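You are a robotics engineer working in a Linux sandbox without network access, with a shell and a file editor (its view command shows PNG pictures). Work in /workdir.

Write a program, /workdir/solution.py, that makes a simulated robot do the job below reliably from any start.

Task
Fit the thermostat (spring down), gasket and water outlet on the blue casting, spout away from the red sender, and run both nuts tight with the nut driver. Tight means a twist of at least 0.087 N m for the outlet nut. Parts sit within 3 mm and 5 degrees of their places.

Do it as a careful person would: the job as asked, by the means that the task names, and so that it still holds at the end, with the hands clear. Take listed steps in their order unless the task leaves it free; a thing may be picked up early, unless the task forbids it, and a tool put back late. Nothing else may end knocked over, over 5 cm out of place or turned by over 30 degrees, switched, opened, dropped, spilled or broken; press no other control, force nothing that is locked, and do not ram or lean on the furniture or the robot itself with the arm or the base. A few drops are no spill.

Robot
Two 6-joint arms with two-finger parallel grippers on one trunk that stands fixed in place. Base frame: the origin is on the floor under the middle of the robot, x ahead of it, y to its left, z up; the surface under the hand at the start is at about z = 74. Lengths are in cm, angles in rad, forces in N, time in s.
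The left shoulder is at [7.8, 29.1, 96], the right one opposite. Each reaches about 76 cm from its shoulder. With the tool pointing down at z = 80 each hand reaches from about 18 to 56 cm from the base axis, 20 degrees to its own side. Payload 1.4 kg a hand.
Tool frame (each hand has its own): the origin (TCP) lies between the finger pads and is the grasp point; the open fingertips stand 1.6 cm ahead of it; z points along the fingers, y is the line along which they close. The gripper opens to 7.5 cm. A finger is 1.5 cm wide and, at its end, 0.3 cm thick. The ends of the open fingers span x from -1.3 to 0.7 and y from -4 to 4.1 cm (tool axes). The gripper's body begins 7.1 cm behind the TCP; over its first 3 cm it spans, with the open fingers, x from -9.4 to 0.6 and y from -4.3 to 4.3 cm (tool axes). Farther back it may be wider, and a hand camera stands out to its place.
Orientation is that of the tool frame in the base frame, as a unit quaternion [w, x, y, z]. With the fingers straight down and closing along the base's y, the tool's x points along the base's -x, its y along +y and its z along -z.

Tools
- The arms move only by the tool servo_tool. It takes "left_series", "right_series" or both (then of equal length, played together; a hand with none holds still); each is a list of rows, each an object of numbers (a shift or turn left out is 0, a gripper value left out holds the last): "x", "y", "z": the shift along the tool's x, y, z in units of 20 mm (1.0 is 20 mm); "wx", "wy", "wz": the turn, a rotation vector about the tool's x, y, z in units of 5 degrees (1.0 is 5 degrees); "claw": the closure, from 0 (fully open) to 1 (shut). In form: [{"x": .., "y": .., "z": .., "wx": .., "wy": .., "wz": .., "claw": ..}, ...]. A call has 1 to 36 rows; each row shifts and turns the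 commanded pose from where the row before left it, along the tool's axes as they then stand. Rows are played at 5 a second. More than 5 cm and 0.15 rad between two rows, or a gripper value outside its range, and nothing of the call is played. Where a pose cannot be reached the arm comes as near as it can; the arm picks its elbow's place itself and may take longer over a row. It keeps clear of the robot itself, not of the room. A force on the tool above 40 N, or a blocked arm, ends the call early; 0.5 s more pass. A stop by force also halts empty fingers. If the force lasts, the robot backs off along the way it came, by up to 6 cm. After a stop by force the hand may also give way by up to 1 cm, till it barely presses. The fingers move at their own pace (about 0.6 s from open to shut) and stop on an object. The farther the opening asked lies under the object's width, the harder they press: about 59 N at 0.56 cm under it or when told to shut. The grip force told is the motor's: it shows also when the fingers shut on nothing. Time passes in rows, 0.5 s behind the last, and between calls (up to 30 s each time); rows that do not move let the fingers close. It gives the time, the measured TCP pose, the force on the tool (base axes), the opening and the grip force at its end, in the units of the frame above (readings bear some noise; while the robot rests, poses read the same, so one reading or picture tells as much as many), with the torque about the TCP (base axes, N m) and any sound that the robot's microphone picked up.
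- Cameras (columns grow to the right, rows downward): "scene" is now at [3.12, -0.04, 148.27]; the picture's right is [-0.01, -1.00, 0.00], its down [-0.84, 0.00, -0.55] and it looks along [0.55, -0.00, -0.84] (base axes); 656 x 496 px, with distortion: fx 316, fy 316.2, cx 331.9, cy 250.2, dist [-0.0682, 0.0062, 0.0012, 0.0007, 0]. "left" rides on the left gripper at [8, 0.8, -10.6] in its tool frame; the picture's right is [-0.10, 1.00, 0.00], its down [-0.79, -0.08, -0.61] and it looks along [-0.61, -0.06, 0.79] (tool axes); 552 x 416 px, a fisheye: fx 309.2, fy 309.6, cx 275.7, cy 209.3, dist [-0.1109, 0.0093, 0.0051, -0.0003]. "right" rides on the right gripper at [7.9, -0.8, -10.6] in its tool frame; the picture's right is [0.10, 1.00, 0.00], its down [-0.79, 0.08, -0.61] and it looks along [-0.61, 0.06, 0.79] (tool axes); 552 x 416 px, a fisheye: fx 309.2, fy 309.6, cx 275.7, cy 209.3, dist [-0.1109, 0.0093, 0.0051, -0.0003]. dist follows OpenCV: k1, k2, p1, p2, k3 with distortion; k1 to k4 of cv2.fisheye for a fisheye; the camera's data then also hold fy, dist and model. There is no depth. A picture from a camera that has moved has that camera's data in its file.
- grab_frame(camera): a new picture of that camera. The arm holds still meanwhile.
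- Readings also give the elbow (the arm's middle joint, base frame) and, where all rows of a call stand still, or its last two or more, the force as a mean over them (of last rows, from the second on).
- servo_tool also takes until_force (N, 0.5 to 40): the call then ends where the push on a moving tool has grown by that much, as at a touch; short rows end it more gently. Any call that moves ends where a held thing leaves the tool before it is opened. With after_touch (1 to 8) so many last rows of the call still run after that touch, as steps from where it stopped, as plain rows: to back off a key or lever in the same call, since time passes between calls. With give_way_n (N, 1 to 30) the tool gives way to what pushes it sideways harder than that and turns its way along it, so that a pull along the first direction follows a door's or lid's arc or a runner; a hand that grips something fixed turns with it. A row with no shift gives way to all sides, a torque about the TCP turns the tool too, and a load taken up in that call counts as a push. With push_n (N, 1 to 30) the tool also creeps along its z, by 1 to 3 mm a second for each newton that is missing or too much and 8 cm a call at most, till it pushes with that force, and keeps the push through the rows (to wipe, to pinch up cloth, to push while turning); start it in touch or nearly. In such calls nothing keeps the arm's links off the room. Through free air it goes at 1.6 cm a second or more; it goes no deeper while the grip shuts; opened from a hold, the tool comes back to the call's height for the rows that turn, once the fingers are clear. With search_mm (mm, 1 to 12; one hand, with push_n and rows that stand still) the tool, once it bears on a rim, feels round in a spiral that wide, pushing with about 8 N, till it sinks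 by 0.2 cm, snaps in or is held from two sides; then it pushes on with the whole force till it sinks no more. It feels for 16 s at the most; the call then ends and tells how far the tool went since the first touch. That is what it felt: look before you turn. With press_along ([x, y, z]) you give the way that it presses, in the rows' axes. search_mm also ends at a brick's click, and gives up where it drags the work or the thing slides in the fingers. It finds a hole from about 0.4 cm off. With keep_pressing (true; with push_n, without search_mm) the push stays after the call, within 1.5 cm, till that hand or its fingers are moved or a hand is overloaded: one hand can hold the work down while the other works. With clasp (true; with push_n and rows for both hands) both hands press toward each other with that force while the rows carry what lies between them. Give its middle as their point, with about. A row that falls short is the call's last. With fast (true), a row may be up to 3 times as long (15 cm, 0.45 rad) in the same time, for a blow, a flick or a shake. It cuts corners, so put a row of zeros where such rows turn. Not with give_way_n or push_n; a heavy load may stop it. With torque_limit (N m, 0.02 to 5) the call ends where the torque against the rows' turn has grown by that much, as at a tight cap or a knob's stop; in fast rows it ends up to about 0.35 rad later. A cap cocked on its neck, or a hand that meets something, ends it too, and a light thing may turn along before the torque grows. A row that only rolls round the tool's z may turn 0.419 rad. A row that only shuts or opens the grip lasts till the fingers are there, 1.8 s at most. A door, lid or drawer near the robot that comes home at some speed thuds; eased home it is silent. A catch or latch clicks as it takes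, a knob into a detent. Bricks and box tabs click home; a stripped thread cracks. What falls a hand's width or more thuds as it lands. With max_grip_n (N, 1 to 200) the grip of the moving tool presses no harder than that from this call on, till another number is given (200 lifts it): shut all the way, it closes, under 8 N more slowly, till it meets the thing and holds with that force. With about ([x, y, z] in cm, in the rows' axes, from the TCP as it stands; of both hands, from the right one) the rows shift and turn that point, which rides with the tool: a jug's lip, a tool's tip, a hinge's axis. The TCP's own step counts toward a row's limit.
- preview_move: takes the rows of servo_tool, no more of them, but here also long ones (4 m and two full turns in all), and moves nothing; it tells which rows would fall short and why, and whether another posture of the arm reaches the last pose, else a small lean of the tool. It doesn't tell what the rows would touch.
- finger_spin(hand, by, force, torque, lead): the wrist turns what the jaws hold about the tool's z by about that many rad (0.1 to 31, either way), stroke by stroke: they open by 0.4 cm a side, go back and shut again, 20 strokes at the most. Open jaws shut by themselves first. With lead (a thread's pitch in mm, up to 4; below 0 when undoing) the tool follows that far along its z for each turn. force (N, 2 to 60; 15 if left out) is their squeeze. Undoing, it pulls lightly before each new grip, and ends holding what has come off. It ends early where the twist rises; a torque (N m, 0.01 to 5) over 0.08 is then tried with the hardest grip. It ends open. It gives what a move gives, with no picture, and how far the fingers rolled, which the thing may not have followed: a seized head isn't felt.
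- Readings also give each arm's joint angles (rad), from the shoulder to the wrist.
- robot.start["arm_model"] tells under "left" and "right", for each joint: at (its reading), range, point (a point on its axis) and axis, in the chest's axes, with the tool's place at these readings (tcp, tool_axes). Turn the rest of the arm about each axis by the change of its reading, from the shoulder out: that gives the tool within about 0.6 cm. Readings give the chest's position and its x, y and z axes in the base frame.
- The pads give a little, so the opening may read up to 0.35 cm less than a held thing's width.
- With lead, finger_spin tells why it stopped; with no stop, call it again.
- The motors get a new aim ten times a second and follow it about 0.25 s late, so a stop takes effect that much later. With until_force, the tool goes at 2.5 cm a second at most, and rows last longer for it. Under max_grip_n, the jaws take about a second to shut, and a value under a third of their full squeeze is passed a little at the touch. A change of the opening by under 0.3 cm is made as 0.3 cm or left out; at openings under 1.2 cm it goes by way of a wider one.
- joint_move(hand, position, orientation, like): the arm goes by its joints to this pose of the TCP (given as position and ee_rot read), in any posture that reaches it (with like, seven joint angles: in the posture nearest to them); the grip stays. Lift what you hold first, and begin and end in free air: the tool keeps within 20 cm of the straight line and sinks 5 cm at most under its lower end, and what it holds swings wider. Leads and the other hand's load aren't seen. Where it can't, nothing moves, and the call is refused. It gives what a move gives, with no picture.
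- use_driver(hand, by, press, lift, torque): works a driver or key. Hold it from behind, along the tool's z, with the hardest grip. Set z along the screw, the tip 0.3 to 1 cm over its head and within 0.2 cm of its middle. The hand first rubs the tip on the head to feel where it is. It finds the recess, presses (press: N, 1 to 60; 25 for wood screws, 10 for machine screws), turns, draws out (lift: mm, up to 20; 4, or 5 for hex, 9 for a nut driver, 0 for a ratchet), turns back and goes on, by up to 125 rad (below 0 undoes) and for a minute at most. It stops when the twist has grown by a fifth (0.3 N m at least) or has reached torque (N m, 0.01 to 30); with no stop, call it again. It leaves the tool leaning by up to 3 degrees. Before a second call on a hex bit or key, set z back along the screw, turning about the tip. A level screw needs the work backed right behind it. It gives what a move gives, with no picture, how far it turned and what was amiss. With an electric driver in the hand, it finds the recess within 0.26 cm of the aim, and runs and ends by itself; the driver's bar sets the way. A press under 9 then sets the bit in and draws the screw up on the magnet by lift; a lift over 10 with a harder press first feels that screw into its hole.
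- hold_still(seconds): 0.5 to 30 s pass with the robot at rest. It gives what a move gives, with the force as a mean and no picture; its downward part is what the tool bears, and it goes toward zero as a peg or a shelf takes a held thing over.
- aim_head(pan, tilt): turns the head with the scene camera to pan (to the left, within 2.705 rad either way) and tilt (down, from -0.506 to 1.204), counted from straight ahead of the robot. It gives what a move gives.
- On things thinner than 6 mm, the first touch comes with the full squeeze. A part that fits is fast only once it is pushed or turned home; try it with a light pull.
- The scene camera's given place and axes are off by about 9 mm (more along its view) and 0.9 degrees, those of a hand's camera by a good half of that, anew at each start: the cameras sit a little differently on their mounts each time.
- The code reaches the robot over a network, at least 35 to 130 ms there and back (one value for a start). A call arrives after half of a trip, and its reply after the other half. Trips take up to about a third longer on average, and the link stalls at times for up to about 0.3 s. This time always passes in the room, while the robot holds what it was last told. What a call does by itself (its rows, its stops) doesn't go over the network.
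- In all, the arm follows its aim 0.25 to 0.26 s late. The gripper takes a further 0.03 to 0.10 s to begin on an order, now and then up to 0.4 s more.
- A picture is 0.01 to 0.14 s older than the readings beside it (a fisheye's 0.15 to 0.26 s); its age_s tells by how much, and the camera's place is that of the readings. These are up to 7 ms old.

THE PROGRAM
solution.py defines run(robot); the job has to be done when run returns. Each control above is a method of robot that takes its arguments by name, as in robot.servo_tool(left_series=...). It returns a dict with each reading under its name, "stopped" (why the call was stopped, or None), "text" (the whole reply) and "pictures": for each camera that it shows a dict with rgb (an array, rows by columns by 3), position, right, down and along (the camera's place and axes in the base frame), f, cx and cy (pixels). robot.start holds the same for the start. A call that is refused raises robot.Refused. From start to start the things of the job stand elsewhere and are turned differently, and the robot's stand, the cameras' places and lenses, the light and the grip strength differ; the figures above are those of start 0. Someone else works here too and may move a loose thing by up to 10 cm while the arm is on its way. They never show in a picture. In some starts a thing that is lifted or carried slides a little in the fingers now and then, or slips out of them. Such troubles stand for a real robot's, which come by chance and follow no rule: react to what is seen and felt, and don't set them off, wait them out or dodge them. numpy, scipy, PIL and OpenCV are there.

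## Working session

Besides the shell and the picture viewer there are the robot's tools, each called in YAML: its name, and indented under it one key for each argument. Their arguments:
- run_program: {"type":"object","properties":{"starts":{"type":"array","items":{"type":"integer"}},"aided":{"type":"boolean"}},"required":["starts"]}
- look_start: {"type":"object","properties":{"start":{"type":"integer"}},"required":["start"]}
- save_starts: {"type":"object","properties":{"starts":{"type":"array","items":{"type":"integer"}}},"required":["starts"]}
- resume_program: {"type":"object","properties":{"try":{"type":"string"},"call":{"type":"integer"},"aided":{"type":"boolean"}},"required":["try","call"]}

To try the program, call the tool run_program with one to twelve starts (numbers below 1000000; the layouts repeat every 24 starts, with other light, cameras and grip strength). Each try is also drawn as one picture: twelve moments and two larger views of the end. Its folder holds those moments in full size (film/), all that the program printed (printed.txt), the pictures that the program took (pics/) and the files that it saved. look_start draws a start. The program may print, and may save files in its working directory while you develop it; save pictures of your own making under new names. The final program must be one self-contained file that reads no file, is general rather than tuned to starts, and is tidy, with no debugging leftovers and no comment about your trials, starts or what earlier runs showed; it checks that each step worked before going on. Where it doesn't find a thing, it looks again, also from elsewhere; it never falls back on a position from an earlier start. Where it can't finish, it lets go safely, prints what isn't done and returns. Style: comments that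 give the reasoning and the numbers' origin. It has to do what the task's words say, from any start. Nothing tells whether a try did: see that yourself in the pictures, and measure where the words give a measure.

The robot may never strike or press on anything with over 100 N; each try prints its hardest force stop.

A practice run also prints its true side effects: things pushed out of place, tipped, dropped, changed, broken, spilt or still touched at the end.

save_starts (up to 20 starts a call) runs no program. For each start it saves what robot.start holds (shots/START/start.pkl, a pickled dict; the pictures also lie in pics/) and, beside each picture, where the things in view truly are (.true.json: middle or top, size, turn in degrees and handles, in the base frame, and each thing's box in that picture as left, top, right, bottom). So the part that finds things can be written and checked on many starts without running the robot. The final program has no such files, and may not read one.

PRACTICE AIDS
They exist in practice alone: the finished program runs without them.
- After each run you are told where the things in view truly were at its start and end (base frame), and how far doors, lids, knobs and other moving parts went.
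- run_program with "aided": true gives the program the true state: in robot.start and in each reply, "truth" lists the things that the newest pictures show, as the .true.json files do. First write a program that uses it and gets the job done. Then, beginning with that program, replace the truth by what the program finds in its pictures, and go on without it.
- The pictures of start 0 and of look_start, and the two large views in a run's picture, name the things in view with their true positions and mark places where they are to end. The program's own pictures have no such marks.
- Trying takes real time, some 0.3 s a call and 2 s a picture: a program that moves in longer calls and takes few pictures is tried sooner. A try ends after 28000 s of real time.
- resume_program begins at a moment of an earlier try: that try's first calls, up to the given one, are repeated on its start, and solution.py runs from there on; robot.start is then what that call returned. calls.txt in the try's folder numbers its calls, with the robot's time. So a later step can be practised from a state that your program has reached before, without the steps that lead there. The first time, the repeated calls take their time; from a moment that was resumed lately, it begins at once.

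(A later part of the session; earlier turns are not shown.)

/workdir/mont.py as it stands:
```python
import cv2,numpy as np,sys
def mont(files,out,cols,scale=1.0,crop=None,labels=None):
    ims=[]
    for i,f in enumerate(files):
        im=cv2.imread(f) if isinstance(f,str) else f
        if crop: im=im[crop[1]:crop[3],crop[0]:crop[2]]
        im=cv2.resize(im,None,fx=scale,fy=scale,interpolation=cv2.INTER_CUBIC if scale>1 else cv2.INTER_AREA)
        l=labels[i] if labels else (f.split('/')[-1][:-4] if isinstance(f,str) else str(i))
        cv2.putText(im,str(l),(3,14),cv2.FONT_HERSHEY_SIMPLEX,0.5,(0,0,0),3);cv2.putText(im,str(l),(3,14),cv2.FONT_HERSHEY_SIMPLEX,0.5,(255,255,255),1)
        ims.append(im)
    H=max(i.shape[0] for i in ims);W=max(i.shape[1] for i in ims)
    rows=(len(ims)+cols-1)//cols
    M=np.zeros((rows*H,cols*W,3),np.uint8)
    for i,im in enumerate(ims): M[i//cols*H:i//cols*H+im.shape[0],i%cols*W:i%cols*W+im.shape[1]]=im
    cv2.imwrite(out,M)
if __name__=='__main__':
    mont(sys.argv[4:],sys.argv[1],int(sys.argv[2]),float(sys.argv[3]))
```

```bash
cd /workdir; for s in 27 30 31 33 34 44 45; do echo "== $s"; grep "check nut \[\|see_nut" runs/031_start$s/log.txt | head -5 | cut -c1-120; done; cat dev.py
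```

```text
== 27
[150]  check nut [-0.02  4.57  1.95] y-40 t0.5 m 1.00  true [0.  4.6 1.9] y-99 t0
[177]  check nut [-0.04 -4.64  1.9 ] y-1 t0.4 m 0.96  true [-0.1 -4.6  1.9] y-120 t0
[191]  see_nut [0.   4.6  1.81] y16 t0.0  true [0.  4.6 1.9] y-99 t0
[209]  see_nut [0.   4.6  1.87] y22 t0.0  true [0.  4.6 1.9] y-105 t0
[227]  see_nut [0.   4.6  1.83] y18 t0.0  true [0.  4.6 1.9] y-108 t0
== 30
[148]  check nut [0.02 4.59 1.93] y31 t0.6 m 0.98  true [-0.1  4.6  1.9] y90 t0
[174]  check nut [ 0.01 -4.63  1.95] y-39 t0.5 m 0.96  true [-0.1 -4.6  1.9] y140 t0
[190]  see_nut [0.  4.6 1.9] y31 t0.0  true [-0.1  4.6  1.9] y90 t0
[208]  see_nut [0.   4.6  1.85] y21 t0.0  true [-0.1  4.6  1.9] y90 t0
[224]  see_nut [0.   4.6  1.84] y18 t0.0  true [-0.1  4.6  1.9] y85 t0
== 31
[121]  check nut [0.03 4.63 1.9 ] y-39 t0.1 m 0.92  true [0.  4.6 1.9] y140 t0
[147]  check nut [ 0.01 -4.59  1.9 ] y10 t0.8 m 0.94  true [ 0.  -4.6  1.9] y131 t0
[162]  see_nut [0.   4.6  1.84] y11 t0.0  true [0.  4.6 1.9] y140 t0
[178]  see_nut [0.   4.6  1.84] y11 t0.0  true [0.  4.6 1.9] y137 t0
[196]  see_nut [0.   4.6  1.91] y9 t0.0  true [0.  4.6 1.9] y132 t0
== 33
[191]  check nut [-0.04  4.54  1.9 ] y19 t0.3 m 0.98  true [0.  4.6 1.9] y-40 t0
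[273]  check nut [-0.03 -4.61  1.9 ] y-40 t0.4 m 0.95  true [ 0.  -4.6  1.9] y-38 t180
[289]  see_nut [0.   4.6  1.86] y16 t0.0  true [0.  4.6 1.9] y-40 t0
[305]  see_nut [0.   4.6  1.86] y9 t0.0  true [0.  4.6 1.9] y-45 t0
[321]  see_nut [0.   4.6  1.86] y6 t0.0  true [0.  4.6 1.9] y-38 t0
== 34
[127]  check nut [-0.01  4.56  1.95] y19 t0.3 m 0.98  true [0.  4.6 1.9] y-99 t0
[150]  check nut [-0.02 -4.66  1.87] y9 t0.9 m 0.96  true [ 0.  -4.6  1.9] y70 t0
[165]  see_nut [0.   4.6  1.87] y22 t0.0  true [-0.1  4.6  1.9] y-99 t0
[178]  see_nut [0.   4.6  1.85] y20 t0.0  true [-0.1  4.6  1.9] y-99 t0
[186]  see_nut [0.   4.6  1.85] y21 t0.0  true [-0.1  4.6  1.9] y-99 t0
== 44
[238]  check nut [0.02 4.63 1.89] y-160 t0.7 m 0.98  true [0.  4.6 1.9] y140 t180
[264]  check nut [ 0.02 -4.58  1.9 ] y11 t0.1 m 0.92  true [ 0.  -4.6  1.9] y-49 t0
[278]  see_nut [0.   4.6  1.84] y24 t0.0  true [0.  4.6 1.9] y140 t180
[296]  see_nut [0.  4.6 1.9] y27 t0.0  true [0.  4.6 1.9] y144 t180
[312]  see_nut [0.   4.6  1.82] y22 t0.0  true [0.  4.6 1.9] y144 t180
== 45
[133]  check nut [0.03 4.61 1.9 ] y-50 t0.6 m 0.99  true [0.  4.6 1.9] y-108 t0
[203]  check nut [-0.   -4.59  1.93] y-160 t0.6 m 0.94  true [ 0.  -4.6  1.9] y-158 t180
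[219]  see_nut [0.   4.6  1.91] y12 t0.0  true [0.  4.6 1.9] y-108 t0
[237]  see_nut [0.   4.6  1.87] y14 t0.0  true [0.  4.6 1.9] y-108 t0
[252]  see_nut [0.   4.6  1.92] y14 t0.0  true [0.  4.6 1.9] y-108 t0
import glob,pickle,sys,time,json,os
for f in sorted(glob.glob('/workdir/src/[0-8]*.py')): exec(compile(open(f).read(),f,'exec'))
from mont import mont
np.set_printoptions(precision=3,suppress=True,linewidth=170)
def rd(r,h):
    q=r[h+'_ee_rot']; return frame(r[h+'_position'],Rotation.from_quat([q[1],q[2],q[3],q[0]]).as_matrix())
def paint_on(v,items,sc=2,crop=None,gam=0.8,flip=True,others=None):
    im=(255*(v.rgb[...,::-1]/255.)**gam).astype(np.uint8)
    im=cv2.resize(im,None,fx=sc,fy=sc,interpolation=cv2.INTER_CUBIC)
    for shape,t in items:
        e=v.edges_of(shape,t,others)
        if not len(e): continue
        uv,n=v.normals(e,t); o,s=v.steps(uv,n,e[:,16],2); ok=(s*np.exp(-.5*(o/.7)**2)).max(1)>0.3
        for u,k in zip(uv,ok): cv2.circle(im,tuple(int(a) for a in ((u+.5)*sc-.5)*8),int(8*max(.6,sc/4)),(0,255,0) if k else (0,0,255),-1,cv2.LINE_AA,3)
    if crop is not None:
        c,r=crop; c=(np.array(c)*sc).astype(int); r=int(r*sc); im=cv2.copyMakeBorder(im,r,r,r,r,0); c=np.clip(c,0,np.array(im.shape[1::-1])-2*r); im=im[c[1]:c[1]+2*r,c[0]:c[0]+2*r]
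    return im[::-1,::-1].copy() if flip and v.fisheye else im
exec(compile(open('/workdir/devtools.py').read(),'devtools','exec'))
def true_poses(truth,origin):
    out=[]
    for t in truth:
        c=np.array(t['centre'])-origin; yaw=(t['yaw']+90)*DEG; n=t['name']
        if 'wax' in n: out.append(('thermostat',frame(c+[0,0,.7]),t['tilt']))
        elif n=='water outlet': out.append(('outlet',frame(c-[0,0,3.7])@turn(Z,yaw)@shift(-1.15,0,0),t['tilt']))
        elif n=='outlet nut': out.append(('nut',frame(c)@turn(Z,yaw),t['tilt']))
        elif 'gasket' in n: out.append(('gasket',frame(c-[0,0,.1])@turn(Z,yaw),t['tilt']))
        elif 'driver' in n: out.append(('nut driver',frame(c-[0,0,4.9])@turn(Z,yaw),t['tilt']))
    return out
def surveys(pat='runs/023_*'):
    for d in sorted(glob.glob(pat),key=lambda s:int(s.split('start')[1])):
        if os.path.exists(d+'/survey.pkl'):
            b,vs,tr,o=undump(d+'/survey.pkl')
            for v in vs: v.rgb=v.rgb.astype(np.float32)
            th={}
            for t in tr:
                for k in t: th[k['name'],tuple(k['centre'])]=k
            yield d.split('start')[1],b,vs,true_poses(th.values(),o)
def pic_of(run,call):
    calls=[int(l.split()[0]) for l in open(run+'/calls.txt') if 'grab_frame' in l]
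    files=[f for f in sorted(glob.glob(run+'/pics/*.png'),key=lambda s:int(os.path.basename(s).split('_')[0])) if '/000_' not in f]
    f=files[calls.index(call)]; d=json.load(open(f[:-3]+'json')); d['rgb']=cv2.imread(f)[...,::-1].copy()
    return f.split('_')[-1][:-4],d
class Fake:
    calls=0
    def __init__(s,run): s.run=run
    def grab_frame(s,camera):
        side,d=pic_of(s.run,s.calls); assert side==camera; return {'pictures':{side:d}}
def relook(job,run,call,opening=None):
    fake=Fake(run); fake.calls=call; side,_=pic_of(run,call); h=job.hands[side=='right']; h.robot=fake
    if opening is not None: h.opening=opening
    return h,job.look(h)
```

```bash
cd /workdir; for s in 28 32 34 43; do echo "== $s"; awk '/plan nut driver/{p=1} p' runs/031_start$s/log.txt | grep -v "spot\|see_nut\|lifted\|^ *File\|^    " | grep "FAIL\|plan\|TRIAL\|pick\|FIND" | cut -c1-130 | uniq -c | head -24; done
```

```text
== 28
      1 [216]  plan nut driver left pen 0.0 lean 55 q [-44.  60. -25. -90. -14.  -9.] -> [-25.  30.   6. -76.  41.  40.] goal
      1 [218]  plan nut driver left pen 0.0 lean 55 q [-45.  59. -24. -91.  -8.  -5.] -> [-25.  30.   6. -76.  41.  40.] goal
      1 [229]  pick nut driver True 2.7
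      1 TRIAL nut0 yaw  14 t 15 s-0.40 e 0.40 lean 56 (-0.38  0.03 -0.04|  2) ( 0.02 -0.04 -0.08| 16) ( 0.13 -0.05 -0.07|  8) ( 0.17 -0.07
      1 TRIAL nut0 yaw  -1 t  9 s-0.40 e 0.40 lean 57 (-0.46 -0.08 -0.01|  2) ( 0.08 -0.04 -0.38|  7) ( 0.05 -0.05 -0.49|  4) ( 0.07 -0.06
      1   FAIL the nut driver has slid in the fingers
     20   FAIL the nut driver can't be laid down
== 32
      1 [202]  plan nut driver left pen 0.0 lean 55 q [-52.  58. -22. -94.  -5.   4.] -> [-34.  21.  19. -83.  40.  44.] goal
      1 [206]  plan nut driver left pen 0.0 lean 55 q [-53.  57. -22. -95.  -2.   6.] -> [-34.  20.  19. -83.  40.  44.] goal
      1 [215]  pick nut driver True 2.81
      1 TRIAL nut0 yaw   6 t 15 s-0.40 e 0.15 lean 57 (-0.53  0.23 -0.01|  2) (-0.05  0.13  0.08| 10) ( 0.08  0.12  0.07|  5) ( 0.64  0.09
      1 TRIAL nut0 yaw -20 t 21 s-0.40 e 0.40 lean 59 (-0.41  0.07 -0.06|  4) ( 0.01 -0.03 -0.07|  7) (-0.04 -0.04 -0.09|  6) ( 0.21 -0.08
      1 TRIAL nut0 yaw  15 t 15 s-0.40 e 0.40 lean 61 (-0.66  0.11 -0.07|  3) (-0.00 -0.01 -0.11|  7) ( 0.01 -0.03 -0.11|  1) ( 0.18 -0.07
      1 TRIAL nut0 yaw -14 t  9 s-0.40 e 0.40 lean 62 (-0.66  0.20 -0.03|  3) (-0.06 -0.01 -0.08|  6) (-0.03 -0.05 -0.11|  2) ( 0.07 -0.08
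      1 TRIAL nut0 yaw  15 t 15 s-0.40 e 0.70 lean 65 (-0.60  0.16 -0.06|  1) ( 0.25 -0.05 -0.05| 14) (-0.00 -0.00 -0.00|  1) ( 0.19 -0.05
      2   FAIL the nut driver has slid in the fingers
      1 TRIAL nut1 yaw  -5 t  9 s-0.40 e 0.40 lean 73 (-0.34  0.02 -0.07|  3) ( 0.25 -0.02 -0.13|  6) ( 0.22 -0.03 -0.13|  5) ( 0.45 -0.10
     15   FAIL the nut driver can't be laid down
== 34
      1 [150]  plan nut driver left pen 0.0 lean 55 q [-51.  61. -28. -88.  -8.  -5.] -> [-34.  23.  17. -81.  41.  38.] goal
      1 [152]  plan nut driver left pen 0.0 lean 55 q [-52.  61. -28. -89.  -2.  -0.] -> [-34.  23.  16. -80.  41.  38.] goal
      1 [163]  pick nut driver True 2.71
      4   FAIL the nut driver has slid in the fingers
      1 TRIAL nut0 yaw  19 t 21 s-0.40 e 0.40 lean 59 (-0.47  0.12 -0.16|  5) ( 0.17 -0.01 -0.16| 17) ( 0.15 -0.02 -0.17| 11) ( 0.42 -0.07
      1 TRIAL nut1 yaw -18 t 15 s-0.40 e 0.15 lean 61 (-0.60  0.03 -0.15|  2) (-0.06 -0.07 -0.17|  5) ( 0.08 -0.08 -0.18|  5) ( 0.10 -0.08
      1 TRIAL nut1 yaw -13 t 15 s-0.40 e 0.70 lean 61 (-0.53 -0.08 -0.14|  1) ( 0.15 -0.07 -0.17| 13) ( 0.07 -0.11 -0.16|  4) ( 0.11 -0.08
      1 TRIAL nut1 yaw -13 t  9 s-0.40 e 0.40 lean 62 (-0.47  0.02 -0.12|  4) ( 0.05 -0.07 -0.18| 10) ( 0.04 -0.07 -0.17|  5) ( 0.12 -0.08
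      1 TRIAL nut1 yaw  -0 t 15 s-0.40 e 0.40 lean 62 (-0.48  0.06 -0.16|  2) ( 0.09 -0.05 -0.31|  6) ( 0.08 -0.06 -0.38|  3) ( 0.12 -0.06
      2   FAIL the nut driver has slid in the fingers
      1 TRIAL hole         t 15 s 0.00 e-0.20 lean 60 (-0.08  0.02  0.08|  2) (-0.14  0.03  0.07|  7) (-0.04  0.01 -0.39|  7) (-0.09  0.03
      1   FAIL a pose is out of the left arm's reach
      1 TRIAL hole         t-10 s-0.40 e 0.40 lean 60 (-0.58  0.02  0.07| 12) (-0.00 -0.01 -0.34| 16) (-0.07 -0.02 -0.92| 16) (-0.06 -0.03
      1 TRIAL hole         t 15 s 0.30 e 0.25 lean 59 ( 0.04  0.01 -0.24|  3) ( 0.02 -0.01 -0.27|  2) ( 0.01 -0.01 -0.23|  6) (-0.02 -0.01
      1   FAIL a pose is out of the left arm's reach
== 43
      1 [182]  plan nut driver left pen 0.0 lean 60 q [-51.  61. -24. -95.  -5.  -2.] -> [-34.  25.  19. -87.  45.  36.] goal
      1 [186]  plan nut driver left pen 0.0 lean 60 q [-52.  61. -23. -96.  -2.  -0.] -> [-34.  24.  19. -87.  45.  36.] goal
      1 [197]  pick nut driver True 2.71
      1 TRIAL nut0 yaw  10 t 15 s-0.40 e 0.40 lean 60 (-0.26  0.25  0.14|  2) ( 0.63  0.30  0.32|  5) ( 0.72  0.26  0.25|  1) ( 0.99  0.20
      1 TRIAL nut0 yaw -20 t  9 s-0.40 e 0.40 lean 62 (-0.36  0.06  0.04|  5) ( 0.06 -0.08 -0.07| 12) ( 0.10 -0.10 -0.04|  8) ( 0.52 -0.10
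      2   FAIL the nut driver has slid in the fingers
      1 TRIAL nut0 yaw  17 t 21 s-0.40 e 0.40 lean 63 (-0.40  0.16  0.11|  2) ( 0.33 -0.07  0.07|  4) ( 0.28 -0.10  0.06|  2) ( 0.55 -0.11
      1   FAIL the nut driver has slid in the fingers
      4   FAIL a nut can't be made out on its stud
      2   FAIL the nut driver has slid in the fingers
      2   FAIL a pose is out of the left arm's reach
      1 [317]  plan nut driver right pen 0.0 lean 22 q [  4.  27.   9. -56.  14.   5.] -> [ 12.  19.  21. -69.  -0.   2.] goal
      1 [321]  FIND nut driver
      1 [323]  plan nut driver right pen 2.0 lean 30 q [-23.  35.  39. -78.  31. -88.] -> [  13.   10.   60. -133.   -2.    2.] goal
      1 [325]  plan nut driver right pen 2.0 lean 30 q [-23.  34.  39. -78.  31. -87.] -> [  13.    9.   60. -133.   -2.    3.] goal
      1 [335]  pick nut driver True 3.1
      1 TRIAL hole         t-10 s-0.40 e 0.40 lean 65 (-0.36 -0.01 -0.05|  2) ( 0.09 -0.01 -0.22|  5) ( 0.11 -0.00 -0.30|  3) ( 0.08 -0.00
      1   FAIL a pose is out of the right arm's reach
      1 TRIAL hole         t-15 s-0.50 e 0.20 lean 66 (-0.44 -0.07 -0.01|  2) (-0.08 -0.02 -0.21|  4) (-0.01 -0.02 -0.49|  6) (-0.03 -0.00
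      7   FAIL a pose is out of the right arm's reach
```

```bash
cd /workdir; grep -h "plan nut driver" runs/030_start*/log.txt runs/031_start*/log.txt | cut -c1-150 | awk '!s[$5 $9 $11]++' | head -30; sed -n '/^class Linkage/,$p' src/10_geometry.py
```

```text
[155]  plan nut driver left pen 0.0 lean 60 q [-45.  62. -25. -93.  -8.  -9.] -> [-26.  28.  14. -90.  42.  25.] goal
[157]  plan nut driver left pen 0.0 lean 65 q [-42.  64. -27. -98. -22. -15.] -> [ -27.   29.   17. -100.   45.   22.] goal
[147]  plan nut driver right pen 0.0 lean 44 q [   5.   12.   49. -110.   -2.   -3.] -> [ 35.  42. -20. -62.  31.  35.] goal
[149]  plan nut driver right pen 0.0 lean 45 q [   9.   13.   48. -108.  -14.  -15.] -> [ 35.  42. -20. -62.  30.  36.] goal
[339]  plan nut driver right pen 0.0 lean 35 q [ 30.  32.  -5. -63.  17.  26.] -> [ 29.  34. -11. -56.  23.  36.] goal
[175]  plan nut driver right pen 0.0 lean 40 q [ -4.  15.  42. -99.   3.   2.] -> [ 31.  40. -19. -53.  30.  41.] goal
[177]  plan nut driver right pen 0.0 lean 39 q [ -3.  15.  42. -99.  -1.  -3.] -> [ 31.  40. -18. -52.  29.  41.] goal
[160]  plan nut driver right pen 0.0 lean 50 q [   4.   18.   48. -114.    1.   -3.] -> [ 32.  45. -21. -61.  38.  35.] goal
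[179]  plan nut driver left pen 0.0 lean 55 q [-52.  59. -25. -92.  -5.  -2.] -> [-34.  22.  18. -82.  41.  39.] goal
[181]  plan nut driver left pen 0.0 lean 60 q [-49.  60. -22. -99. -18. -10.] -> [-35.  22.  22. -91.  44.  36.] goal
[378]  plan nut driver right pen 3.0 lean 5 q [ 11.  34.  25. -61.   2. -18.] -> [ 34.  35.  23. -53.   0.  64.] STOP [-16.   -10.    -5.19] y-175 t91
[380]  plan nut driver right pen 3.0 lean 14 q [  8.  27.  34. -72.   7. -19.] -> [ 30.  33.  24. -53.  10.  50.] STOP [-16.   -10.    -4.25] y160 t97
[401]  plan nut driver right pen 3.0 lean 0 q [ 36.  31.  29. -61.  -3.  40.] -> [ 43.  38.  15. -55.  -3.  63.] STOP [-16.    -4.    -5.32] y-162 t90
[403]  plan nut driver right pen 3.0 lean 1 q [ 36.  31.  29. -61.  -3.  40.] -> [ 43.  39.  15. -54.  -3.  63.] STOP [-16.    -4.    -5.37] y-162 t89
[424]  plan nut driver right pen 2.0 lean 30 q [ 19.  41.  24. -65.  27. -92.] -> [   3.   10.   60. -130.    4.    0.] goal
[427]  plan nut driver right pen 2.0 lean 31 q [ 19.  42.  24. -65.  28. -92.] -> [   3.   10.   60. -130.    4.    0.] goal
[519]  plan nut driver right pen 0.0 lean 38 q [  7.   8.  41. -87. -13. -28.] -> [  5.  20.  21. -66.  -1.   2.] goal
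[216]  plan nut driver left pen 0.0 lean 55 q [-44.  60. -25. -90. -14.  -9.] -> [-25.  30.   6. -76.  41.  40.] goal
[218]  plan nut driver left pen 0.0 lean 55 q [-45.  59. -24. -91.  -8.  -5.] -> [-25.  30.   6. -76.  41.  40.] goal
[147]  plan nut driver right pen 0.0 lean 30 q [-14.  19.  30. -83.  10.  11.] -> [ 27.  37. -17. -47.  23.  37.] goal
[149]  plan nut driver right pen 0.0 lean 30 q [-13.  19.  30. -82.   8.   8.] -> [ 27.  37. -17. -47.  23.  37.] goal
[206]  plan nut driver left pen 0.0 lean 55 q [-53.  57. -22. -95.  -2.   6.] -> [-34.  20.  19. -83.  40.  44.] goal
[150]  plan nut driver left pen 0.0 lean 55 q [-51.  61. -28. -88.  -8.  -5.] -> [-34.  23.  17. -81.  41.  38.] goal
[182]  plan nut driver left pen 0.0 lean 60 q [-51.  61. -24. -95.  -5.  -2.] -> [-34.  25.  19. -87.  45.  36.] goal
[186]  plan nut driver left pen 0.0 lean 60 q [-52.  61. -23. -96.  -2.  -0.] -> [-34.  24.  19. -87.  45.  36.] goal
[317]  plan nut driver right pen 0.0 lean 22 q [  4.  27.   9. -56.  14.   5.] -> [ 12.  19.  21. -69.  -0.   2.] goal
[323]  plan nut driver right pen 2.0 lean 30 q [-23.  35.  39. -78.  31. -88.] -> [  13.   10.   60. -133.   -2.    2.] goal
[205]  plan nut driver right pen 0.0 lean 49 q [   9.   17.   47. -111.  -15.  -11.] -> [ 33.  45. -21. -62.  33.  35.] goal
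class Linkage:
    """Closed-form kinematics of one arm. Its angles are: base yaw, shoulder, elbow, wrist pitch, wrist swing, roll."""

    def __init__(self, model, chest):
        used = [0, 1, 3, 4, 5, 6]
        at, limits = np.array(model['at'])[used], np.array(model['range'])[used]
        points, axes = np.array(model['point'])[used], unit(np.array(model['axis'])[used])
        # Turn the model into the posture with the upper arm upright and the tool down; read the links off there.
        home = np.array([0, 0, 1, 1, 1, 0]) * np.pi / 2
        t = frame(chest)
        for i in range(6):
            step = about(points[i], turn(axes[i], home[i] - at[i]))
            points[i], axes[i] = apply(t, points[i]), t[:3, :3] @ axes[i]
            t = t @ step
        tcp = apply(t, model['tcp'])
        wrist = np.r_[points[5, :2], points[4, 2]]
        self.root = np.r_[points[0, :2], points[1, 2]]
        self.offset = points[1, 0] - points[0, 0]
        self.upper = points[2, 2] - points[1, 2]
        fore = points[3] - points[2]
        self.fore, self.bend = np.hypot(fore[0], fore[2]), np.arctan2(fore[0], fore[2])
        self.drop = points[3, 2] - wrist[2]
        self.wrist = (wrist - tcp) * [-1, 0, -1]
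        signs = np.sign((axes * [Z, Y, Y, Y, X, Z]).sum(1))
        self.limits = np.sort((limits - home[:, None]) * signs[:, None], axis=1)
        self.limits[2, 0] = max(self.limits[2, 0], 0.3 - self.bend)      # never a straight elbow

    def joints(self, q):
        """Shoulder, elbow, forearm's end and wrist."""
        pitch = np.array([q[1], q[1] + q[2] + self.bend, q[1] + q[2] + q[3] + np.pi])
        links = np.array([self.upper, self.fore, self.drop])
        r = self.offset + np.r_[0, np.cumsum(links * np.sin(pitch))]
        return self.root + np.c_[r * np.cos(q[0]), r * np.sin(q[0]), np.r_[0, np.cumsum(links * np.cos(pitch))]]

    def forward(self, q):
        rot = (turn(Z, q[0]) @ turn(Y, q[1] + q[2] + q[3]) @ turn(X, q[4]) @ turn(Z, q[5]) @ DOWN)[:3, :3]
        return frame(self.joints(q)[3] - rot @ self.wrist, rot)

    def inverse(self, t):
        """Angles for one pose or a stack of them; nan where the arm is too short."""
        t = np.asarray(t)
        w = t[..., :3, :3] @ self.wrist + t[..., :3, 3] - self.root
        yaw = np.arctan2(w[..., 1], w[..., 0])
        c, s = np.cos(yaw)[..., None], np.sin(yaw)[..., None]
        m = t[..., :3, :3] * [-1, 1, -1]
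        ahead, side, up = c * m[..., 0, :] + s * m[..., 1, :], c * m[..., 1, :] - s * m[..., 0, :], m[..., 2, :]
        pitch = np.arctan2(ahead[..., 2], up[..., 2])
        swing = -np.arcsin(np.clip(side[..., 2], -1, 1))
        roll = np.arctan2(side[..., 0], side[..., 1])
        r = np.hypot(w[..., 0], w[..., 1]) - self.offset + self.drop * np.sin(pitch)
        h = w[..., 2] + self.drop * np.cos(pitch)
        with np.errstate(invalid='ignore'):
            knee = np.arccos((r * r + h * h - self.upper ** 2 - self.fore ** 2) / (2 * self.upper * self.fore))
        shoulder = np.arctan2(r, h) - np.arctan2(self.fore * np.sin(knee), self.upper + self.fore * np.cos(knee))
        elbow = knee - self.bend
        return np.stack([yaw, shoulder, elbow, pitch - shoulder - elbow, swing, roll], -1)

    def room(self, q):
        """How far (rad) the nearest joint is from its end; negative out of reach."""
        return np.nan_to_num(np.minimum(q - self.limits[:, 0], self.limits[:, 1] - q).min(-1), nan=-1.0)
```

```bash
cd /workdir; for s in 28 31 32 34 43 44; do echo "== $s"; grep -B3 "driver has slid" runs/031_start$s/log.txt | grep -v "^--" | sed 's/ F \[[^]]*\]//; s/  */ /g' | cut -c1-125 | head -20; done
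```

```text
== 28
[261] lifted [0.88 4.17 4.07] y43 t0.6
[263] see_nut [0. 4.6 1.88] y-14 t0.0 true [0. 4.6 1.9] y44 t0
[265] held [-0.23 4.3 3.27] y46 t15.0 m 0.48 0.48 0.52 dg [-0.02 -0.02 -0.01] true [-1.4 4.6 8. ] y44 t15
 FAIL the nut driver has slid in the fingers
== 31
[424] held [ -2.94 -29.03 -1.56] y-10 t14.3 m 0.76 0.76 dg [-0.02 -0.02 -0.01] true [ -4. -28.8 3.2] y-11 t14
[428] held [ -3.55 -28.94 -3.24] y-10 t0.7 m 0.73 0.71 dg [-0.02 0.02 0.02] true [ -3.4 -29. 1.6] y-9 t1
[428] hook_in True
 FAIL the nut driver has slid in the fingers
== 32
[301] held [-0.43 -4.27 3.33] y36 t21.1 m 0.74 0.75 dg [0. 0.04 0. ] true [-1.9 -3.4 7.9] y31 t21
[305] held [-0.48 -4.26 2.25] y36 t20.7 m 0.78 0.77 dg [-0.02 0.04 0. ] true [-1.9 -3.4 6.8] y29 t21
[307] held [-0.06 -4.65 2.08] y35 t20.3 m 0.75 0.76 dg [0.01 0.02 0. ] true [-1.5 -3.8 6.7] y29 t21
 FAIL the nut driver has slid in the fingers
[313] see_nut [ 0. -4.6 1.94] y-5 t0.0 true [ 0. -4.7 1.9] y114 t0
[315] look jump left [ 0.17 0.19 -0.13] 0.70
[315] held [-0.72 -4.2 2.93] y56 t15.9 m 0.42 0.65 0.61 dg [-0.05 0.47 0.05] true [-2.6 -4.2 7.7] y53 t16
 FAIL the nut driver has slid in the fingers
== 34
[165] see_nut [0. 4.6 1.87] y22 t0.0 true [-0.1 4.6 1.9] y-99 t0
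[167] held [-0.5 4.85 3.01] y22 t8.8 m 0.54 0.52 0.59 dg [0. 0.01 0.01] true [-1.1 5.4 7.8] y17 t9
[171] held [-0.36 4.95 2.28] y23 t8.7 m 0.57 0.55 0.57 dg [-0.04 -0. -0. ] true [-1. 5.6 7.1] y18 t9
 FAIL the nut driver has slid in the fingers
[173] held [1.2 3.28 2.64] y22 t25.6 m 0.46 0.45 0.57 dg [ 0.69 -1.68 0.22] true [-0.7 5.1 7. ] y18 t9
[175] lifted [1.36 3.24 5.61] y22 t25.7
[178] see_nut [0. 4.6 1.85] y20 t0.0 true [-0.1 4.6 1.9] y-99 t0
 FAIL the nut driver has slid in the fingers
[183] lifted [-1.3 4.08 5.54] y64 t4.3
[186] see_nut [0. 4.6 1.85] y21 t0.0 true [-0.1 4.6 1.9] y-99 t0
[188] held [-0.43 4.6 3.21] y21 t14.9 m 0.49 0.43 0.57 dg [-0.04 0. -0.01] true [-1.6 5.7 7.9] y15 t17
 FAIL the nut driver has slid in the fingers
[202] held [-0.65 5.2 2.06] y21 t14.2 m 0.58 0.59 0.58 dg [ 0.02 0. -0. ] true [-2.1 6.5 6.8] y18 t3
[204] held [-0.31 4.79 1.93] y20 t14.0 m 0.56 0.59 0.57 dg [-0.01 0.01 0.01] true [-1.8 6.1 6.7] y18 t3
[206] held [-0.38 4.64 1.81] y21 t8.6 m 0.58 0.61 0.59 dg [-0.01 0.02 0. ] true [-1.4 5.7 6.7] y18 t3
 FAIL the nut driver has slid in the fingers
[300] held [-0.26 -4.6 3.44] y31 t21.3 m 0.64 0.65 0.65 dg [-0.03 -0. -0. ] true [-1.8 -3.6 8. ] y27 t21
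[304] held [-0.31 -4.43 2.22] y31 t20.4 m 0.62 0.62 0.63 dg [-0.01 0.02 0. ] true [-1.8 -3.6 6.8] y27 t21
[306] held [ 0.01 -4.72 2.06] y31 t20.2 m 0.44 0.43 0.54 dg [-0.01 0. 0. ] true [-1.4 -3.8 6.7] y27 t20
 FAIL the nut driver has slid in the fingers
== 43
[233] see_nut [0. 4.6 1.86] y20 t0.0 true [0. 4.6 1.9] y-40 t0
[235] held [0.15 4.22 3.46] y21 t18.3 m 0.39 0.41 0.52 dg [ 0.19 -0.52 0.03] true [-1.4 5.6 7.9] y18 t12
[237] held [-0.18 4.81 3.13] y20 t15.3 m 0.53 0.48 0.57 dg [-0.01 0.02 -0. ] true [-1.5 6. 7.7] y18 t9
 FAIL the nut driver has slid in the fingers
[241] held [0.14 4.43 2.23] y20 t25.8 m 0.48 0.52 0.58 dg [ 0.55 -1. 0.2 ] true [-1.9 6.3 6.4] y18 t8
[243] lifted [0.21 4.44 5.23] y20 t26.3
[246] see_nut [0. 4.6 1.86] y19 t0.0 true [0. 4.6 1.9] y-40 t0
 FAIL the nut driver has slid in the fingers
TRIAL nut0 yaw 17 t 21 s-0.40 e 0.40 lean 63 (-0.40 0.16 0.11| 2) ( 0.33 -0.07 0.07| 4) ( 0.28 -0.10 0.06| 2) ( 0.55 -0.11 -0
[268] lifted [1.69 3.64 4.79] y38 t3.5
[270] see_nut [ 0. -4.6 1.87] y23 t0.0 true [ 0. -4.6 1.9] y140 t0
 FAIL the nut driver has slid in the fingers
 FAIL a nut can't be made out on its stud
 FAIL a nut can't be made out on its stud
 FAIL a nut can't be made out on its stud
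 FAIL the nut driver has slid in the fingers
[292] held [-20.43 2.19 -0.47] y17 t28.1 m 0.38 0.39 0.65 dg [-2.8 5.07 3.21] true [-19.1 1. 4. ] y8 t38
[294] lifted [-20.36 2.21 2.41] y17 t28.3
[297] held [ -3.62 -28.39 -0.3 ] y10 t12.2 m 0.60 0.69 0.69 dg [-0.1 0.23 -0.01] true [ -4.6 -27.3 4.4] y6 t4
 FAIL the nut driver has slid in the fingers
== 44
TRIAL nut1 yaw -14 t 21 s-0.40 e 0.40 lean 36 (-0.84 -0.05 -0.16| 1) (-0.28 -0.18 -0.29| 5) (-0.74 -0.18 -0.16| 6) ( 0.03 -0.
[396] lifted [ 1.11 -4.3 4.85] y52 t1.5
[398] see_nut [ 0. -4.6 1.94] y11 t0.0 true [ 0. -4.6 1.9] y-53 t0
 FAIL the nut driver has slid in the fingers
[528] held [ -3.12 -29.23 -1.8 ] y-1 t14.9 m 0.79 0.81 dg [ 0.05 -0.08 0.01] true [ -5.1 -29.2 3.2] y-2 t17
[532] held [ -3.14 -29.05 -2.97] y0 t0.7 m 0.69 0.67 0.71 dg [-0.03 -0.08 -0. ] true [ -3.8 -29. 2.4] y0 t3
[532] hook_in True
 FAIL the nut driver has slid in the fingers
```

```bash
cd /workdir; ls runs/031_start34/o_1[67]*held* runs/031_start28/o_26*held* runs/031_start43/o_2[34]*held*; python mont.py v/m.png 3 1 runs/031_start34/o_163_held* runs/031_start34/o_167_held* runs/031_start34/o_173_held* runs/031_start28/o_265_held* runs/031_start43/o_235_held* runs/031_start43/o_241_held*
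```

```text
runs/031_start28/o_265_held_nutdriver.png
runs/031_start28/o_269_held_nutdriver.png
runs/031_start34/o_163_held_nutdriver.png
runs/031_start34/o_167_held_nutdriver.png
runs/031_start34/o_171_held_nutdriver.png
runs/031_start34/o_173_held_nutdriver.png
runs/031_start43/o_235_held_nutdriver.png
runs/031_start43/o_237_held_nutdriver.png
runs/031_start43/o_241_held_nutdriver.png
runs/031_start43/o_248_held_nutdriver.png
```

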